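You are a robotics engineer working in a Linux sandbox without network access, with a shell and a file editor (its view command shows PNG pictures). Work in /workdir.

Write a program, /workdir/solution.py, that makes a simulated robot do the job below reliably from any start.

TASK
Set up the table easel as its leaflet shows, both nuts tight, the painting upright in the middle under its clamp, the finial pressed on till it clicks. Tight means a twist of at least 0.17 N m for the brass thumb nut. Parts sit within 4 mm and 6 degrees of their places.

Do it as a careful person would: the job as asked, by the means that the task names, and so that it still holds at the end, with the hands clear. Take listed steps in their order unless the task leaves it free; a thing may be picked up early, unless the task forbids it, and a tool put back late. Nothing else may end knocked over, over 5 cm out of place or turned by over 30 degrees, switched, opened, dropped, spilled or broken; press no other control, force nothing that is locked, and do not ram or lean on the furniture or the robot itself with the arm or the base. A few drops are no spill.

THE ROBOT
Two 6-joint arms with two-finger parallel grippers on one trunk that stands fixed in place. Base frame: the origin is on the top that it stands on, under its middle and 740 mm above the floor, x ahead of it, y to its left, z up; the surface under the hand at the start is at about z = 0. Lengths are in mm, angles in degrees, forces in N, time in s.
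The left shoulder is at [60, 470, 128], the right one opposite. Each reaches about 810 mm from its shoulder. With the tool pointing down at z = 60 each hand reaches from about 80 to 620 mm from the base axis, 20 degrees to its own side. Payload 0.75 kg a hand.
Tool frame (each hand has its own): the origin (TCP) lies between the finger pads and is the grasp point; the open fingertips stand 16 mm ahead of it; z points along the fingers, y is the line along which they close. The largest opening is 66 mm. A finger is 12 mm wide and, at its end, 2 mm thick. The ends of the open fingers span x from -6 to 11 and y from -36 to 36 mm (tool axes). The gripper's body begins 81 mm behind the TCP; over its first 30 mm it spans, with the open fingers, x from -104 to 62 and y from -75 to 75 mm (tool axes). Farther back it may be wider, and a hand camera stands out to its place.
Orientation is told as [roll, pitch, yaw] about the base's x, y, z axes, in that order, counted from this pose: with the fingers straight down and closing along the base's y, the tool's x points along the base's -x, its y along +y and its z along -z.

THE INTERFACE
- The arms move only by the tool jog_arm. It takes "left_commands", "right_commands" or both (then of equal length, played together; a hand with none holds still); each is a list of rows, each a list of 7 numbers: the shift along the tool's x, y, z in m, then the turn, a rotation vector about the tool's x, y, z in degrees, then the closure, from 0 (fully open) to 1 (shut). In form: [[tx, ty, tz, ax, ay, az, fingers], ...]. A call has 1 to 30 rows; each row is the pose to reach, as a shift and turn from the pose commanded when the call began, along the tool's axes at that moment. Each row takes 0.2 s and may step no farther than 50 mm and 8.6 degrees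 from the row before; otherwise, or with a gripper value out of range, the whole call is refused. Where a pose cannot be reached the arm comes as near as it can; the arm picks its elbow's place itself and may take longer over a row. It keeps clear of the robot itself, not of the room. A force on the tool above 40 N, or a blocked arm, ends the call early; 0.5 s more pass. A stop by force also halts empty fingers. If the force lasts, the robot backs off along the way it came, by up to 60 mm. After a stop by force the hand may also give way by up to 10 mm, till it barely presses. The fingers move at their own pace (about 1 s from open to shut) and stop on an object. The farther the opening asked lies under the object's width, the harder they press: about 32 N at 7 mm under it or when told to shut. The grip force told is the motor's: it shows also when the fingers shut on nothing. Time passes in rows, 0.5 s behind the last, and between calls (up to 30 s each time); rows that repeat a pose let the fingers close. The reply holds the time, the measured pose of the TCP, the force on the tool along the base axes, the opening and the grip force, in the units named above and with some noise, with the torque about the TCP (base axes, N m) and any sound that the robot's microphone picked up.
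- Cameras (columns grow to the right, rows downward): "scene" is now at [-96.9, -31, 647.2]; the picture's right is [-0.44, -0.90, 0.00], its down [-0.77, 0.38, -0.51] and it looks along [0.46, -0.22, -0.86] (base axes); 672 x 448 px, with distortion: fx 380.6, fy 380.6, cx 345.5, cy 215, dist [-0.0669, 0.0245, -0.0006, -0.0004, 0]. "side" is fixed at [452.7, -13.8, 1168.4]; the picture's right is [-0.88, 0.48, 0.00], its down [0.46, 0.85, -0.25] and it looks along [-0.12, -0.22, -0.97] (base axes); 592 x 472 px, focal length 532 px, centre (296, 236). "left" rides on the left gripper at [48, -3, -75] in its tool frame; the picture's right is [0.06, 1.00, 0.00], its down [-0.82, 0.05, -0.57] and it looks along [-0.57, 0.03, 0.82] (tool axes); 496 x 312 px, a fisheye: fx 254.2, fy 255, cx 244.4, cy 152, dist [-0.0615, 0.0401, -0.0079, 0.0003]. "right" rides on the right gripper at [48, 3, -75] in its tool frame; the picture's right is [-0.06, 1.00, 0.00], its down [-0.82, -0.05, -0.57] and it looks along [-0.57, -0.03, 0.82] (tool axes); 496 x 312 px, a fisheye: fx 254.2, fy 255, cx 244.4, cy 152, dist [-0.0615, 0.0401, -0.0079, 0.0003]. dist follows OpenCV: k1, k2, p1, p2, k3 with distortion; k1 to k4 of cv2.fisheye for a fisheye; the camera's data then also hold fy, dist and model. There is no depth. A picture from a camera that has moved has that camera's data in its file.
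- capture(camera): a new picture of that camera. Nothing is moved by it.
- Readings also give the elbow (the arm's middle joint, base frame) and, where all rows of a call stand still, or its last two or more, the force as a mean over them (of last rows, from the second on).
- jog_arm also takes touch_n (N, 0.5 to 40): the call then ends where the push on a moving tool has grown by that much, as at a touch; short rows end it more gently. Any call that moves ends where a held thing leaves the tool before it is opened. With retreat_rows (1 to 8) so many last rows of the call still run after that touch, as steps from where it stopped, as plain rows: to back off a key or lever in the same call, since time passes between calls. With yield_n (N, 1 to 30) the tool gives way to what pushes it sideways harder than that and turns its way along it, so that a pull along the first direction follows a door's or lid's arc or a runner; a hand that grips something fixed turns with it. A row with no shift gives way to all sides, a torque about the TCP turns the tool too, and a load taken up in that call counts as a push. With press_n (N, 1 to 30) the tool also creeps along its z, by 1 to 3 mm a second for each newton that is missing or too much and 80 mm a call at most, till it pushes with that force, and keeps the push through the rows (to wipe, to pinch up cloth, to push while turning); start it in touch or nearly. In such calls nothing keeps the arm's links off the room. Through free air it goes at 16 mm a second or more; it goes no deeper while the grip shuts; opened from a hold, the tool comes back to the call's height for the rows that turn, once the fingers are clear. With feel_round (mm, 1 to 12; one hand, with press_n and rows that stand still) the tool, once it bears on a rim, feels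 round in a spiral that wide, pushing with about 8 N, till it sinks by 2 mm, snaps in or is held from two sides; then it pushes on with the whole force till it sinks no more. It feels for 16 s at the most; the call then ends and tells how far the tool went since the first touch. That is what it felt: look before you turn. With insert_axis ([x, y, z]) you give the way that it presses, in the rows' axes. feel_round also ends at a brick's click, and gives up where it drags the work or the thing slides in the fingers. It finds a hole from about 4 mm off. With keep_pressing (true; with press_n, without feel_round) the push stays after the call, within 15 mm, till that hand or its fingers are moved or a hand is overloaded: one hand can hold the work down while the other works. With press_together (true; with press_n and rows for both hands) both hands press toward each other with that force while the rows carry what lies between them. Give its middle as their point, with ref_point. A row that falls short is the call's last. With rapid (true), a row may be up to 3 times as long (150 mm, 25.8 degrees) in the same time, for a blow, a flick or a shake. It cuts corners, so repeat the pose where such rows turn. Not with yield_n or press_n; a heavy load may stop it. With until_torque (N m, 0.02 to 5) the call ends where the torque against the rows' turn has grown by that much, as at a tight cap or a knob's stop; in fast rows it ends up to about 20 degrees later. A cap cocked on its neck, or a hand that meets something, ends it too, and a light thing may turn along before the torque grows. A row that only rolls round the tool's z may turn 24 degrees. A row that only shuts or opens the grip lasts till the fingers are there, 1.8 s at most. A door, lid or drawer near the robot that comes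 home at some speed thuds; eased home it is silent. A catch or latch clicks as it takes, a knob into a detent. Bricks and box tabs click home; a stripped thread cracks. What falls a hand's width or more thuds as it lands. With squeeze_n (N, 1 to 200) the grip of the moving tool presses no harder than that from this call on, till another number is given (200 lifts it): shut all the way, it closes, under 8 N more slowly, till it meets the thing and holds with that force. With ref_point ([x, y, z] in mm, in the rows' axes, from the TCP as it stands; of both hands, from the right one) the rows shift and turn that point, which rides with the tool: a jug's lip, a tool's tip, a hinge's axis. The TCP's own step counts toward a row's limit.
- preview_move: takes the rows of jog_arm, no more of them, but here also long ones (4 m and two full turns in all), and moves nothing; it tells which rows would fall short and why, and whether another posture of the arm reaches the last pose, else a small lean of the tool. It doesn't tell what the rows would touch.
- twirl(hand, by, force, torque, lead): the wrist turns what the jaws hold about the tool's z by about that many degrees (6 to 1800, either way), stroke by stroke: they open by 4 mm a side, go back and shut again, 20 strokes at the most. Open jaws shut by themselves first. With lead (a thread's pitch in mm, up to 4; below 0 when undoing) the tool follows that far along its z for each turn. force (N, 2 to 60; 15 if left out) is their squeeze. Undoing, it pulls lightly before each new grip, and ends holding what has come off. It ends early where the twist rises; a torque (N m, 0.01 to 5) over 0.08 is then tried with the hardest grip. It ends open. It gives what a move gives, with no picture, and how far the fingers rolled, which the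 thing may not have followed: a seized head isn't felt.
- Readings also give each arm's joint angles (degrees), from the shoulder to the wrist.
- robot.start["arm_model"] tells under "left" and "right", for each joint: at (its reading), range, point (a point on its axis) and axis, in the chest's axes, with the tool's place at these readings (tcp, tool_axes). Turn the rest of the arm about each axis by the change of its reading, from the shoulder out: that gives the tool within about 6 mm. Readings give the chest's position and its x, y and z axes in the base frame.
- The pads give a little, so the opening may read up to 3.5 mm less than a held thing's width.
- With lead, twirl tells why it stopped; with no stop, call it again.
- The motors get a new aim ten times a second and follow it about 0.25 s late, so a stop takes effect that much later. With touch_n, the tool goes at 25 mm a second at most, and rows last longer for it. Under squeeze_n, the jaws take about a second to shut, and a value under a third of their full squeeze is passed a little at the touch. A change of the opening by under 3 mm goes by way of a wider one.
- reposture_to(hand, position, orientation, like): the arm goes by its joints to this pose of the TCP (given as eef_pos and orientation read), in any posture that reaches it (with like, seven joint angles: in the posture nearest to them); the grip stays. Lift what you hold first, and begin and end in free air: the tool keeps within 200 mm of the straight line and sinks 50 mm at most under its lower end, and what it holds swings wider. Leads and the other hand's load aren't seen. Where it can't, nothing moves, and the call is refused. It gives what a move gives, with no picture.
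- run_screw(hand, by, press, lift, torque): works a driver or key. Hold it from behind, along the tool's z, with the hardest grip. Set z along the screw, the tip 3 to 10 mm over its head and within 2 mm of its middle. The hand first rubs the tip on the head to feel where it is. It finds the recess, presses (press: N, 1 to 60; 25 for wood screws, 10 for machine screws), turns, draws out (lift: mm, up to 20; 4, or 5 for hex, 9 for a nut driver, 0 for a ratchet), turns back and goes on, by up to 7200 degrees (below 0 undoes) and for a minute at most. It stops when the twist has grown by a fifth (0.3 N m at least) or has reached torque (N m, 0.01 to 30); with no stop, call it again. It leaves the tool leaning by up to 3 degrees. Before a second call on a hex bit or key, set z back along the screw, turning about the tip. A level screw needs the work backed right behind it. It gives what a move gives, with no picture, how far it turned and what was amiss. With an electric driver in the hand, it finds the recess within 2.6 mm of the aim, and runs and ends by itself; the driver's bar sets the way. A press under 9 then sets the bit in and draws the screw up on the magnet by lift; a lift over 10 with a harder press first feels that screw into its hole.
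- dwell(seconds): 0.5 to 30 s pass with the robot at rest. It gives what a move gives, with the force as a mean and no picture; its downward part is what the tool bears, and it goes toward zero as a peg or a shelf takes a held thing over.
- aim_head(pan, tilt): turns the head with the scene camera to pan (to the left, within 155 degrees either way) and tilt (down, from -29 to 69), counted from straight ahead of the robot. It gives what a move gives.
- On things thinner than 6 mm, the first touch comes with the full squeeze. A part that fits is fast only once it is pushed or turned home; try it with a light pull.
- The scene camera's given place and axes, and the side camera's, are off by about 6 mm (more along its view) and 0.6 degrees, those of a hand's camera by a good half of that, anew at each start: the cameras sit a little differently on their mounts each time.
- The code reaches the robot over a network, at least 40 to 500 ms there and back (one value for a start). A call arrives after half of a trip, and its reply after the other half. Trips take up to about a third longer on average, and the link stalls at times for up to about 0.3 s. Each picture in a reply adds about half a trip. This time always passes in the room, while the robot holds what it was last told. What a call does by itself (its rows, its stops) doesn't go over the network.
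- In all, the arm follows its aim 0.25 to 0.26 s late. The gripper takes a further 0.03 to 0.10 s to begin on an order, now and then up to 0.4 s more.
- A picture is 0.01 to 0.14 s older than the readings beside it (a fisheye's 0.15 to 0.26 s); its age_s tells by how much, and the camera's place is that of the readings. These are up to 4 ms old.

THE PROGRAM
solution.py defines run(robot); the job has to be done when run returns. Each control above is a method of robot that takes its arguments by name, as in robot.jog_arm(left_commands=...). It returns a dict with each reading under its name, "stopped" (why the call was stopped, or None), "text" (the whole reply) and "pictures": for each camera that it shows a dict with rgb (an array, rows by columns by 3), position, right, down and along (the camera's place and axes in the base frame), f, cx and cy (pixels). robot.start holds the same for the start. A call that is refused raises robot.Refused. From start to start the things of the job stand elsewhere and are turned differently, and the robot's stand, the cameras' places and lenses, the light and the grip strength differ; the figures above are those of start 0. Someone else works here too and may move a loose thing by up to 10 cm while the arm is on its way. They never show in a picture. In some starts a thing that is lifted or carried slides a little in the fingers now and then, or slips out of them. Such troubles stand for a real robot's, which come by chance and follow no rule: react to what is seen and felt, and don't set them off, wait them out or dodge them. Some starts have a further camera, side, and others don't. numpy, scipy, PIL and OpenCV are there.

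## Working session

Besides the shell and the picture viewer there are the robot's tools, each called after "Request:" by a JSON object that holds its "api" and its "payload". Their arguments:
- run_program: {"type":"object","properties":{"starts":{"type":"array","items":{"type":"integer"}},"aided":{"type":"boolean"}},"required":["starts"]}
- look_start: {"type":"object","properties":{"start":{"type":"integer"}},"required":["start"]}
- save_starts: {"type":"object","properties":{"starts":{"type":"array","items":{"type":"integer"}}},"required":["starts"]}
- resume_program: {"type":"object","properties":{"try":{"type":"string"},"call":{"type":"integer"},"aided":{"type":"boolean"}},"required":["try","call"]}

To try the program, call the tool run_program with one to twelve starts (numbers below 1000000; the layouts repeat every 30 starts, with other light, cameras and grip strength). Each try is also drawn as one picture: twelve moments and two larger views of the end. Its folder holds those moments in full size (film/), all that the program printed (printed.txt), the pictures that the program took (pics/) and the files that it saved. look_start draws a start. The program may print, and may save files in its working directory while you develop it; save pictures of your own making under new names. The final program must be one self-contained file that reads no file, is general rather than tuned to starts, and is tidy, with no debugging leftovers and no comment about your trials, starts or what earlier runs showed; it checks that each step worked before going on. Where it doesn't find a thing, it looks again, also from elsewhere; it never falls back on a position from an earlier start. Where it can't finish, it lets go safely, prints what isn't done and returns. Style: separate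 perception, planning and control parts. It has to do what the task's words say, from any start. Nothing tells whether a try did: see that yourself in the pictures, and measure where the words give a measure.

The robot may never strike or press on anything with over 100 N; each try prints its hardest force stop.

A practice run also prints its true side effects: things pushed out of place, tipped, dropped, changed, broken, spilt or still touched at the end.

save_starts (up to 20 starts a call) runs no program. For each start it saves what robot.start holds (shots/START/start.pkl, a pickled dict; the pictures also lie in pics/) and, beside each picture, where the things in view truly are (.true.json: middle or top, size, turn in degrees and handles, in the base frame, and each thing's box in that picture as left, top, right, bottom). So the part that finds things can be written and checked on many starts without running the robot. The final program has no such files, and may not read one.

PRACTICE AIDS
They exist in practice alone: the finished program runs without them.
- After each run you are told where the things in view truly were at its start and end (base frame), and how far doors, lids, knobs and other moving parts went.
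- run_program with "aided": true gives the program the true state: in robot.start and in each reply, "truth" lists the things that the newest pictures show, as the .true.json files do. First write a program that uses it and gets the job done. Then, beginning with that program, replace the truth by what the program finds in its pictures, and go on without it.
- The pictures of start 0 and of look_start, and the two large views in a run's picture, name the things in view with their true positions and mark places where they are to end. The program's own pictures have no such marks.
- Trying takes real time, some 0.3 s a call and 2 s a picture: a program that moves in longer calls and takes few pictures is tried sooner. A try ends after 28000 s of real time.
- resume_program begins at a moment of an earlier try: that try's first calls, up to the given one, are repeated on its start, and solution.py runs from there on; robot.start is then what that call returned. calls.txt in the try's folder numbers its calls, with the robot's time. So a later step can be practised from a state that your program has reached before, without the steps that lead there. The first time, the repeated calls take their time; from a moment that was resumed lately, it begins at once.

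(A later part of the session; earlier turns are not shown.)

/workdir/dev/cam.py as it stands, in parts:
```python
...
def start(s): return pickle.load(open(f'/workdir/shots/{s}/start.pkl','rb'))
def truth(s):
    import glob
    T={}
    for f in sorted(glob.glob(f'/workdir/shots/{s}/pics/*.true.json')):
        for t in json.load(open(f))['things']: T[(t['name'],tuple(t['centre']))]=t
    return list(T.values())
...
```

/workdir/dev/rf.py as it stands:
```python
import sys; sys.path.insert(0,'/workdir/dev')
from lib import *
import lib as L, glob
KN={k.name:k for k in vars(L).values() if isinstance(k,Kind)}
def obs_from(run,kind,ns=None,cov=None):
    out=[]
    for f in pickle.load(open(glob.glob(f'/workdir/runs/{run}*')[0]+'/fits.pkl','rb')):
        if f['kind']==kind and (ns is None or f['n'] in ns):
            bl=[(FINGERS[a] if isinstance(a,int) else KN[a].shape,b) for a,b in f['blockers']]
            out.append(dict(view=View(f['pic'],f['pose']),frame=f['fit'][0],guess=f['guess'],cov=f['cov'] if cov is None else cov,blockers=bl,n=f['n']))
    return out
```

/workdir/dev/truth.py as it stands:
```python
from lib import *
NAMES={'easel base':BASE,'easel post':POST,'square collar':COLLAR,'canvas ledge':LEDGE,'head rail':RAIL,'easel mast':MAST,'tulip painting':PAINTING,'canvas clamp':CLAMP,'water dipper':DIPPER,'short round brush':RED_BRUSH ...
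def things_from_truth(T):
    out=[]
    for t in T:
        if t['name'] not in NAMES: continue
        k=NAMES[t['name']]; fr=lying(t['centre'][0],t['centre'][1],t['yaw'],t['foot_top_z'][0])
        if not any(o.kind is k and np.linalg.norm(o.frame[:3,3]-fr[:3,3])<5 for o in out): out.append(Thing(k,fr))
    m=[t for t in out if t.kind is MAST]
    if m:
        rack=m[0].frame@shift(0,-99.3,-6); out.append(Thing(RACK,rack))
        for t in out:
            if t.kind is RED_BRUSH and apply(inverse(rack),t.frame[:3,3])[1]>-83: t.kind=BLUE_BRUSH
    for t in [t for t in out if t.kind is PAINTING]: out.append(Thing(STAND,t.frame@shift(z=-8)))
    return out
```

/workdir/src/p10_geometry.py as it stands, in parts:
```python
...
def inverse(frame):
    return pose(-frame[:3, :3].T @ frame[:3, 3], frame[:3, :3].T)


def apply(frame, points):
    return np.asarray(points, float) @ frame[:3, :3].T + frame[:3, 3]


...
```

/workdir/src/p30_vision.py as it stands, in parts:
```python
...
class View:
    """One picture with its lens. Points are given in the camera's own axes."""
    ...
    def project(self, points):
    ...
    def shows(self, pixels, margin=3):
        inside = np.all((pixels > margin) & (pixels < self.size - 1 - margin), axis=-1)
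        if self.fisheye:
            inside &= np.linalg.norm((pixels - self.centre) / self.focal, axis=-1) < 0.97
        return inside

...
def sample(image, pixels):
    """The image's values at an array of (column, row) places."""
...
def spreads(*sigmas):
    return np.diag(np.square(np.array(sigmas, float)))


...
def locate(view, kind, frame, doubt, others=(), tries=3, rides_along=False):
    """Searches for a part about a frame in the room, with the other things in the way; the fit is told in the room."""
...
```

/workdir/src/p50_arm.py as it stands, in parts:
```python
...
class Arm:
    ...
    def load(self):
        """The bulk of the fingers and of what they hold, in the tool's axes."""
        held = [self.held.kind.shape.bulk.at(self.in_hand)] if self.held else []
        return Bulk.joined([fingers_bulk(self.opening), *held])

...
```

View /workdir/v/a.png

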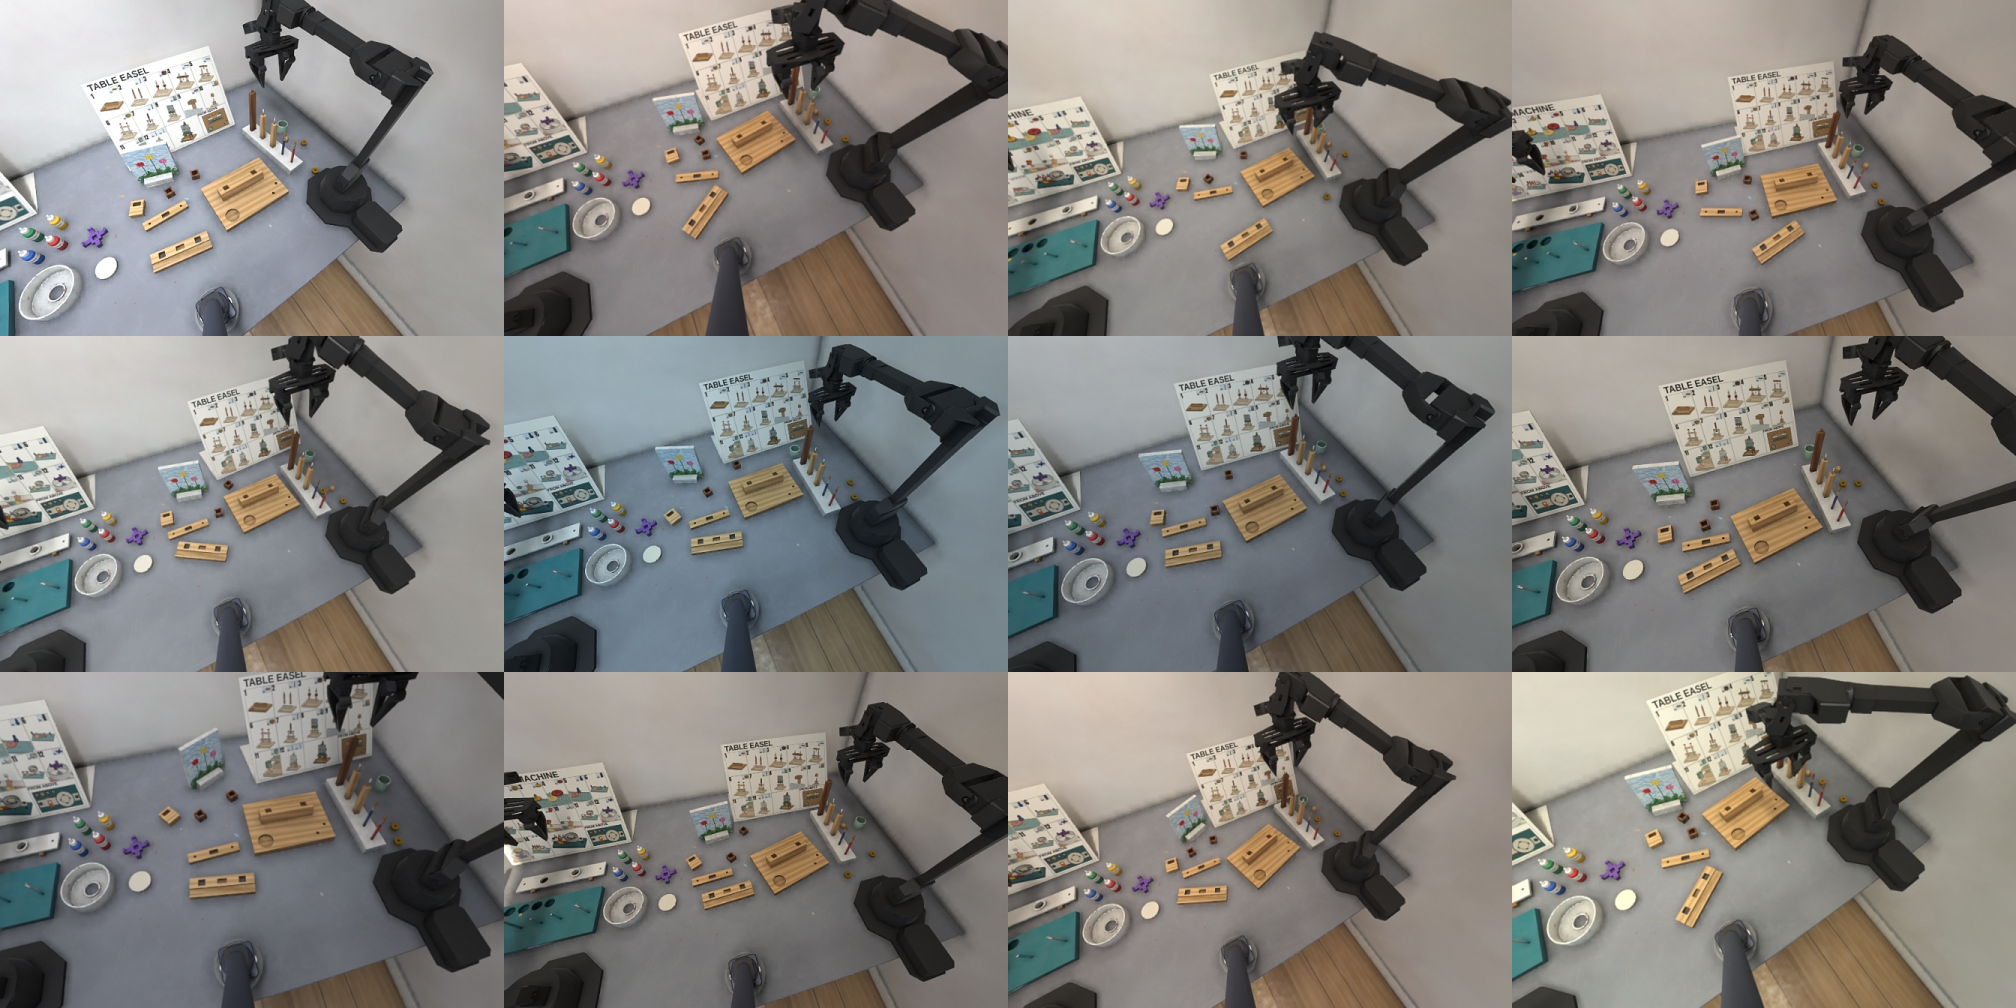

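```bash
cd /workdir && cat > dev/t_col.py <<'E'
import sys; sys.path.insert(0,'/workdir/dev')
from rf import *
from truth import things_from_truth
def tint(v):
    P=np.array([(x,y,0) for x in range(60,460,15) for y in range(-560,200,15)],float); c=apply(inverse(v.pose),P); px=v.project(c); ok=v.shows(px)&(c[:,2]>0)
    lg=np.log(cv2.GaussianBlur(v.rgb,(0,0),0.7)+8); f=np.dstack([lg[...,0]-lg[...,1],lg[...,2]-lg[...,1],lg[...,1]])
    s=sample(f,px[ok]); s=s[s[:,2]>np.log(75)]
    return f-np.median(s,0),np.median(s,0)
def sil(v,shape,fr):
    m=np.zeros(v.rgb.shape[:2],np.uint8)
    for so in shape.solids: cv2.fillConvexPoly(m,cv2.convexHull(v.project(apply(fr,so.points)).round().astype(np.int32)),1)
    return m
D={}; H={}; T=[]
for s in range(40):
    v=View(C.start(s)['pictures']['scene']); f,t=tint(v); T.append(t); th=things_from_truth(C.truth(s)); W=inverse(v.pose)
    for t in th:
        fit=locate(v,t.kind,t.frame,spreads(5,5,1,.2,.2,1),[o for o in th if o is not t])
        if fit.share<0.6: continue
        m=cv2.erode(sil(v,t.kind.shape,W@fit.frame),np.ones((3,3),np.uint8))
        for o in th:
            if o is not t and np.linalg.norm((W@o.frame)[:3,3])<np.linalg.norm((W@t.frame)[:3,3])+30 and o.kind not in (RACK,STAND): m&=1-sil(v,o.kind.shape,W@o.frame)
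        D.setdefault(t.kind.name,[]).append(f[m>0])
    D.setdefault('table',[]).append(sample(f,v.project(apply(W,np.array([(x,y,0) for x in range(20,100,4) for y in range(-300,-60,6)],float)))))
for run in ('018_start2','018_start5','022_start2','025','031','032','033'):
    for x in pickle.load(open(glob.glob(f'/workdir/runs/{run}*')[0]+'/fits.pkl','rb')):
        if x['kind'] in KN and x['fit'][2]>0.6 and x['kind']!='base' and (x['pose']@x['fit'][0])[2,3]<10:
            v=View(x['pic'],x['pose']); f,t=tint(v); T.append(t); m=cv2.erode(sil(v,KN[x['kind']].shape,x['fit'][0]),np.ones((3,3),np.uint8)); H.setdefault(x['kind'],[]).append(f[m>0])
pickle.dump((D,H),open('/tmp/col.pkl','wb'))
print('table tint',np.percentile(T[:40],(0,50,100),axis=0).round(2).T.tolist(),np.percentile(T[40:],(0,50,100),axis=0).round(2).T.tolist())
for E in (D,H):
    for k,l in E.items():
        a=np.concatenate(l); print('%-10s n%d'%(k,len(l)),*[np.percentile(a[:,i],(10,50,90)).round(2) for i in range(3)])
E
python3 dev/t_col.py
```

```text
table tint [[-0.13, 0.01, 0.07], [-0.07, 0.01, 0.1], [4.75, 4.91, 5.16]] [[0.0, 0.01, 0.03], [-0.05, 0.0, 0.01], [4.79, 5.2, 5.31]]
base       n40 [0.2  0.22 0.26] [-0.43 -0.38 -0.34] [-0.35  0.04  0.16]
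post       n78 [0.03 0.2  0.24] [-0.38 -0.31 -0.08] [-0.43 -0.23  0.1 ]
collar     n80 [0.19 0.3  0.43] [-0.39 -0.24 -0.12] [-1.37 -0.8  -0.41]
ledge      n40 [0.15 0.2  0.23] [-0.4  -0.33 -0.25] [-0.44  0.09  0.27]
head rail  n40 [0.16 0.2  0.23] [-0.41 -0.34 -0.24] [-0.53  0.14  0.26]
mast       n37 [0.12 0.33 0.38] [-0.36 -0.3  -0.11] [-1.01 -0.81 -0.37]
painting   n36 [-0.19 -0.09  0.02] [-0.24  0.    0.06] [-0.31  0.17  0.35]
clamp      n40 [0.15 0.19 0.24] [-0.42 -0.33 -0.23] [-0.55  0.17  0.29]
dipper     n33 [-0.2  -0.14 -0.08] [-0.17 -0.12 -0.08] [-0.59 -0.28 -0.03]
red brush  n40 [0.03 0.33 0.68] [-0.17 -0.07 -0.04] [-0.89 -0.54  0.24]
blue brush n40 [-0.08 -0.    0.17] [-0.16  0.02  0.2 ] [-0.81 -0.53  0.27]
nut        n79 [0.14 0.23 0.29] [-1.01 -0.74 -0.34] [-0.82 -0.51 -0.39]
finial     n24 [0.16 0.2  0.23] [-0.36 -0.31 -0.21] [-0.62 -0.35 -0.05]
rack       n40 [0.01 0.02 0.08] [-0.09 -0.06 -0.04] [-0.33  0.18  0.34]
stand      n39 [-0.01  0.    0.02] [-0.06 -0.04 -0.02] [-0.12  0.06  0.37]
table      n40 [-0.02 -0.01 -0.  ] [-0.    0.01  0.02] [-0.09 -0.04 -0.  ]
post       n8 [0.04 0.19 0.22] [-0.35 -0.29 -0.07] [-0.56 -0.26 -0.02]
collar     n8 [0.16 0.29 0.38] [-0.31 -0.22 -0.09] [-2.09 -1.2  -0.65]
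ledge      n4 [0.16 0.2  0.26] [-0.4  -0.34 -0.27] [-0.86 -0.27  0.05]
head rail  n4 [0.13 0.2  0.23] [-0.39 -0.33 -0.26] [-1.02 -0.24  0.13]
nut        n5 [0.19 0.28 0.29] [-1.1  -1.05 -0.45] [-0.66 -0.39 -0.25]
mast       n2 [0.19 0.32 0.37] [-0.35 -0.27 -0.15] [-0.8  -0.43 -0.24]
painting   n2 [0.01 0.02 0.05] [-0.11 -0.06 -0.05] [-0.31  0.29  0.36]
clamp      n4 [0.08 0.18 0.21] [-0.36 -0.31 -0.11] [-0.79 -0.05  0.18]
finial     n1 [0.19 0.22 0.25] [-0.44 -0.38 -0.33] [-0.25 -0.01  0.16]
dipper     n4 [-0.21 -0.16 -0.12] [-0.21 -0.14 -0.11] [-0.89 -0.26  0.28]
red brush  n2 [0.09 0.23 0.38] [-0.4  -0.11 -0.04] [-0.51 -0.06  0.14]
```

```bash
cd /workdir; wc -l src/*.py dev/*.py dev/*.sh; cat src/p00_head.py src/p10_geometry.py
```

```text
     9 src/p00_head.py
   312 src/p10_geometry.py
   118 src/p15_robot.py
   116 src/p20_parts.py
   275 src/p30_vision.py
    64 src/p35_calib.py
   279 src/p40_plan.py
   176 src/p50_arm.py
   362 src/p60_job.py
    50 dev/cam.py
    13 dev/dm.py
    16 dev/errfit0.py
    40 dev/errfit1.py
    20 dev/errfit2.py
    17 dev/errfit3.py
    16 dev/fing0.py
    37 dev/fing1.py
    22 dev/fit_b.py
    30 dev/fit_c.py
    30 dev/fit_d.py
    16 dev/fr.py
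    13 dev/fr2.py
    17 dev/fr3.py
    57 dev/kin.py
    48 dev/lib.py
    14 dev/mos.py
    32 dev/mot.py
    17 dev/plot.py
    11 dev/rf.py
    26 dev/surv.py
    20 dev/t_blind.py
    32 dev/t_col.py
    11 dev/t_ped.py
    25 dev/t_plan.py
    11 dev/t_search.py
    25 dev/t_self.py
    19 dev/t_wall.py
    23 dev/t_why.py
    11 dev/tab.py
    11 dev/tab2.py
    13 dev/top.py
    15 dev/truth.py
   105 dev/wrap.py
     8 dev/zoom.py
     3 dev/lg.sh
    10 dev/mk.sh
     8 dev/mk0.sh
  2603 total
import collections
import functools
import itertools

import cv2
import numpy as np
from scipy.optimize import least_squares
from scipy.spatial import ConvexHull
from scipy.spatial.transform import Rotation
# ----------------------------------------------------------------------------
# Geometry: poses, solids and shapes (mm, degrees, 4 x 4 matrices)
# ----------------------------------------------------------------------------
X, Y, Z = np.eye(3)


def turn(vector):
    """Rotation matrix of a rotation vector."""
    return cv2.Rodrigues(np.radians(np.asarray(vector, float)))[0]


def turn_vector(matrix):
    sine = np.array([matrix[2, 1] - matrix[1, 2], matrix[0, 2] - matrix[2, 0], matrix[1, 0] - matrix[0, 1]]) / 2
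    cosine = (matrix[0, 0] + matrix[1, 1] + matrix[2, 2] - 1) / 2
    if cosine < -0.99:
        return Rotation.from_matrix(matrix[:3, :3]).as_rotvec(degrees=True)
    return np.degrees(np.arctan2(np.linalg.norm(sine), cosine)) * unit(sine)


def pose(position=(0, 0, 0), rotation=None):
    result = np.eye(4)
    result[:3, 3] = position
    if rotation is not None:
        result[:3, :3] = rotation[:3, :3]
    return result


def shift(x=0.0, y=0.0, z=0.0):
    return pose((x, y, z))


def spin(axis, angle):
    return pose(rotation=turn(axis * angle))


def inverse(frame):
    return pose(-frame[:3, :3].T @ frame[:3, 3], frame[:3, :3].T)


def apply(frame, points):
    return np.asarray(points, float) @ frame[:3, :3].T + frame[:3, 3]


def from_twist(twist):
    return pose(twist[:3], turn(twist[3:]))


def to_twist(frame):
    return np.r_[frame[:3, 3], turn_vector(frame)]


def difference(frame, other):
    """The shift and turn that take other to frame, along the axes that both are told in."""
    return np.r_[frame[:3, 3] - other[:3, 3], turn_vector(frame[:3, :3] @ other[:3, :3].T)]


def moved(frame, offset):
    """The frame shifted along the axes that it is told in."""
    return pose(frame[:3, 3] + offset, frame)


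def blend(start, end, share):
    swing = turn_vector(start[:3, :3].T @ end[:3, :3])
    return pose(start[:3, 3] + share * (end[:3, 3] - start[:3, 3]), start[:3, :3] @ turn(share * swing))


def lying(x, y, yaw, z=0.0):
    return pose((x, y, z), turn(Z * yaw))


def yaw_of(frame):
    return np.degrees(np.arctan2(frame[1, 0], frame[0, 0]))


def angle_between(a, b):
    return np.degrees(np.arctan2(np.linalg.norm(np.cross(a, b)), np.dot(a, b)))


def wrapped(angle, period=360.0):
    return (angle + period / 2) % period - period / 2


def unit(vectors):
    return vectors / np.maximum(np.linalg.norm(vectors, axis=-1, keepdims=True), 1e-12)


class Convex:
    """A convex solid: its planes, and points along its creases with the two faces that meet there."""

    SPACING = 2.0

    def __init__(self, normals, offsets, creases, frame, rings=()):
        frame = np.eye(4) if frame is None else frame
        rotation = frame[:3, :3]
        self.frame = frame
        self.normals = np.asarray(normals, float) @ rotation.T
        self.offsets = np.asarray(offsets, float) + self.normals @ frame[:3, 3]
        self.points = apply(frame, creases[0])
        self.tangents, self.face_a, self.face_b = (part @ rotation.T for part in creases[1:])
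        self.rings = np.array(rings, float)
        self.bounds = np.array([creases[0].min(axis=0), creases[0].max(axis=0)])

    def distance(self, points):
        """Signed distance, exact before the faces and a lower bound elsewhere."""
        return (points @ self.normals.T - self.offsets).max(axis=-1)

    def span(self, origins, directions):
        """Where rays enter and leave the solid."""
        rate = directions @ self.normals.T
        rate[np.abs(rate) < 1e-9] = 1e-9
        reach = (self.offsets - origins @ self.normals.T) / rate
        return np.where(rate < 0, reach, -np.inf).max(axis=1), np.where(rate > 0, reach, np.inf).min(axis=1)

    def outline(self, eye):
        """Points, tangents and normals where the sight from eye grazes a turned solid."""
        eye = apply(inverse(self.frame), eye)
        bearing, away = np.arctan2(eye[1], eye[0]), max(np.hypot(eye[0], eye[1]), 1e-6)
        radius, height, slope = self.rings.T
        cosine = (radius + slope * (eye[2] - height)) / away
        radius, height, slope, cosine = (part[np.abs(cosine) < 1] for part in (radius, height, slope, cosine))
        angle = np.r_[bearing + np.arccos(cosine), bearing - np.arccos(cosine)]
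        radius, height, slope = np.tile([radius, height, slope], 2)
        points = np.c_[radius * np.cos(angle), radius * np.sin(angle), height]
        normals = unit(np.c_[np.cos(angle), np.sin(angle), -slope])
        tangents = unit(np.cross(normals, points - eye))
        rotation = self.frame[:3, :3]
        return apply(self.frame, points), tangents @ rotation.T, normals @ rotation.T


def spread(length, spacing):
    """Evenly spaced shares of a length that keep off its ends."""
    count = int(np.clip(round(length / spacing), 2, 48))
    return (np.arange(count) + 0.7) / (count + 0.4)


def polyhedron(corners, frame=None):
    """The convex solid round some corners."""
    corners, creases = np.array(corners, float), []
    hull = ConvexHull(corners)
    for facet, neighbours in enumerate(hull.neighbors):
        for other in neighbours[neighbours > facet]:
            face_a, face_b = hull.equations[[facet, other], :3]
            if face_a @ face_b < 0.999:
                start, end = corners[np.intersect1d(hull.simplices[facet], hull.simplices[other])]
                creases += [(start + share * (end - start), unit(end - start), face_a, face_b)
                            for share in spread(np.linalg.norm(end - start), Convex.SPACING)]
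    planes = np.unique(hull.equations.round(7), axis=0)
    return Convex(planes[:, :3], -planes[:, 3], np.array(creases).transpose(1, 0, 2), frame)


def block(xs, ys, zs, frame=None):
    return polyhedron(list(itertools.product(xs, ys, zs)), frame)


def bevelled(width, depth, height, bevel):
    """An upright bar with a bevel round its top."""
    return polyhedron([(i * (width / 2 - less), j * (depth / 2 - less), z) for i in (-1, 1) for j in (-1, 1)
                       for less, z in ((0, 0), (0, height - bevel), (bevel, height))])


def bar(width, depth, zs, x=0.0, y=0.0, frame=None):
    return block((x - width / 2, x + width / 2), (y - depth / 2, y + depth / 2), zs, frame)


def turned(profile, frame=None, sides=16):
    """A convex solid of revolution about z, from its (radius, height) profile, bottom to top."""
    profile = np.array(profile, float)
    around = np.arange(sides) * 2 * np.pi / sides
    normals, offsets, rings, creases = [Z, -Z], [profile[-1, 1], -profile[0, 1]], [], []
    for (r0, z0), (r1, z1) in zip(profile, profile[1:]):
        slope = (r1 - r0) / (z1 - z0)
        side = unit(np.c_[np.cos(around), np.sin(around), np.full(sides, -slope)])
        normals.extend(side)
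        offsets.extend([(0.99 * r0 - slope * z0) / np.hypot(1, slope)] * sides)
        for share in spread(np.hypot(r1 - r0, z1 - z0), Convex.SPACING):
            rings.append((r0 + share * (r1 - r0), z0 + share * (z1 - z0), slope))
    runs = unit(np.r_[[(1, 0)], np.diff(profile, axis=0), [(-1, 0)]])
    for (radius, height), *pair in zip(profile, runs, runs[1:]):
        count = int(np.clip(2 * np.pi * radius / Convex.SPACING, 16, 48))
        for angle in np.arange(count) * 2 * np.pi / count:
            out = np.array([np.cos(angle), np.sin(angle), 0])
            creases.append((radius * out + height * Z, np.cross(Z, out), *(up * out - wide * Z for wide, up in pair)))
    return Convex(normals, offsets, np.array(creases).transpose(1, 0, 2), frame, rings)


def rod(diameter, zs, x=0.0, y=0.0, frame=None):
    place = shift(x, y) if frame is None else frame @ shift(x, y)
    return turned([(diameter / 2, zs[0]), (diameter / 2, zs[1])], place)


class Bulk:
    """The room that something takes up, as boxes: their frames and half sizes."""

    FAR = 60.0

    def __init__(self, frames=np.zeros((0, 4, 4)), halves=np.zeros((0, 3))):
        self.frames, self.halves = frames, halves

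    @classmethod
    def of(cls, *limits):
        """Boxes from their (low, high) limits along x, y and z."""
        limits = np.array(limits, float)
        return cls(np.array([pose(middle) for middle in limits.mean(axis=2)]), np.ptp(limits, axis=2) / 2)

    @classmethod
    def joined(cls, bulks):
        bulks = [cls(), *bulks]
        return cls(np.concatenate([bulk.frames for bulk in bulks]), np.concatenate([bulk.halves for bulk in bulks]))

    def at(self, frame):
        return Bulk(frame @ self.frames, self.halves)

    def grown(self, margin):
        return Bulk(self.frames, self.halves + margin)

    def lowest(self):
        return (self.frames[:, 2, 3] - (np.abs(self.frames[:, 2, :3]) * self.halves).sum(axis=1)).min(initial=np.inf)

    def gap(self, other):
        """A lower bound of the distance to the other boxes, from their separating axes; FAR at the most."""
        between = other.frames[None, :, :3, 3] - self.frames[:, None, :3, 3]
        radii = np.linalg.norm(self.halves, axis=1)[:, None] + np.linalg.norm(other.halves, axis=1)
        mine, theirs = np.nonzero(np.linalg.norm(between, axis=2) < radii + self.FAR)
        a, b = self.frames[mine, :3, :3], other.frames[theirs, :3, :3]
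        rows_a, rows_b = np.swapaxes(a, 1, 2), np.swapaxes(b, 1, 2)
        crossed = unit(np.cross(rows_a[:, :, None], rows_b[:, None]).reshape(-1, 9, 3))
        axes = np.concatenate([rows_a, rows_b, crossed], axis=1)
        gaps = (np.abs(axes @ between[mine, theirs, :, None]) - np.abs(axes @ a) @ self.halves[mine, :, None]
                - np.abs(axes @ b) @ other.halves[theirs, :, None])
        gaps[np.linalg.norm(axes, axis=2) < 0.5] = -np.inf
        return gaps.max(axis=(1, 2), initial=-np.inf).min(initial=self.FAR)


class Shape:
    """A rigid part: convex solids with convex holes cut out of them."""

    def __init__(self, solids, holes=()):
        self.solids, self.holes = list(solids), list(holes)
        pieces = self.solids + self.holes
        points, tangents, face_a, face_b = (np.concatenate([getattr(piece, name) for piece in pieces])
                                            for name in ("points", "tangents", "face_a", "face_b"))
        corners = [unit(i * face_a + j * face_b) for i, j in itertools.product((1, -1), repeat=2)]
        filled = np.array([self.contains(points + 0.4 * corner) for corner in corners])
        is_crease = filled.sum(axis=0) % 2 == 1
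        outward = unit(sum(np.where(inside[:, None], -corner, corner) for inside, corner in zip(filled, corners)))
        self.points, self.tangents, self.outward = (part[is_crease] for part in (points, tangents, outward))
        self.faces = np.array([face_a, face_b])[:, is_crease]
        hull = np.concatenate([solid.points for solid in self.solids])
        self.low, self.high = hull.min(axis=0), hull.max(axis=0)
        self.centre = (self.low + self.high) / 2
        self.radius = np.linalg.norm(self.high - self.low) / 2
        self.bulk = Bulk(np.array([solid.frame @ pose(solid.bounds.mean(axis=0)) for solid in self.solids]),
                         np.array([np.ptp(solid.bounds, axis=0) / 2 for solid in self.solids]))

    def distance(self, points):
        return np.min([solid.distance(points) for solid in self.solids], axis=0)

    def contains(self, points):
        inside = self.distance(points) < 0
        for hole in self.holes:
            inside &= hole.distance(points) > 0
        return inside

    def edges(self, eye):
        """Sharp creases and outlines as they may show from eye: points, tangents, outward directions."""
        is_sharp = (self.faces[0] * self.faces[1]).sum(axis=1) < 0.5
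        is_outline = (self.faces * (eye - self.points)).sum(axis=2).prod(axis=0) < 0
        parts = [tuple(part[is_sharp | is_outline] for part in (self.points, self.tangents, self.outward))]
        for solid in self.solids:
            if len(solid.rings):
                points, tangents, normals = solid.outline(eye)
                free = ~self.contains(points + 0.3 * normals)
                parts.append((points[free], tangents[free], normals[free]))
        return tuple(np.concatenate(part) for part in zip(*parts))

    def hides(self, points, eye):
        """Whether the shape lies between the points and the eye."""
        directions = eye - points
        length = np.linalg.norm(directions, axis=1)
        directions = directions / length[:, None]
        hidden = np.zeros(len(points), bool)
        near = np.linalg.norm(np.cross(self.centre - points, directions), axis=1) < self.radius
        if not near.any():
            return hidden
        points, directions, length = points[near], directions[near], length[near]
        gaps = [hole.span(points, directions) for hole in self.holes]
        for solid in self.solids:
            enter, leave = solid.span(points, directions)
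            enter, leave = np.maximum(enter, 0), np.minimum(leave, length)
            through = leave - enter
            for gap_in, gap_out in gaps:
                through = through - np.maximum(np.minimum(leave, gap_out) - np.maximum(enter, gap_in), 0)
            hidden[near] |= through > 0.05
        return hidden


class Wires:
    """Straight edges that are known to show, such as those of the fingers in the hand's own camera."""

    def __init__(self, segments):
        points, tangents = [], []
        for start, end in np.array(segments, float):
            shares = spread(np.linalg.norm(end - start), 1.0)
            points.append(start + shares[:, None] * (end - start))
            tangents.append(np.tile(unit(end - start), (len(shares), 1)))
        self.points, self.tangents = np.concatenate(points), np.concatenate(tangents)

    def edges(self, eye):
        return self.points, self.tangents, 0 * self.points

    def hides(self, points, eye):
        return np.zeros(len(points), bool)
```

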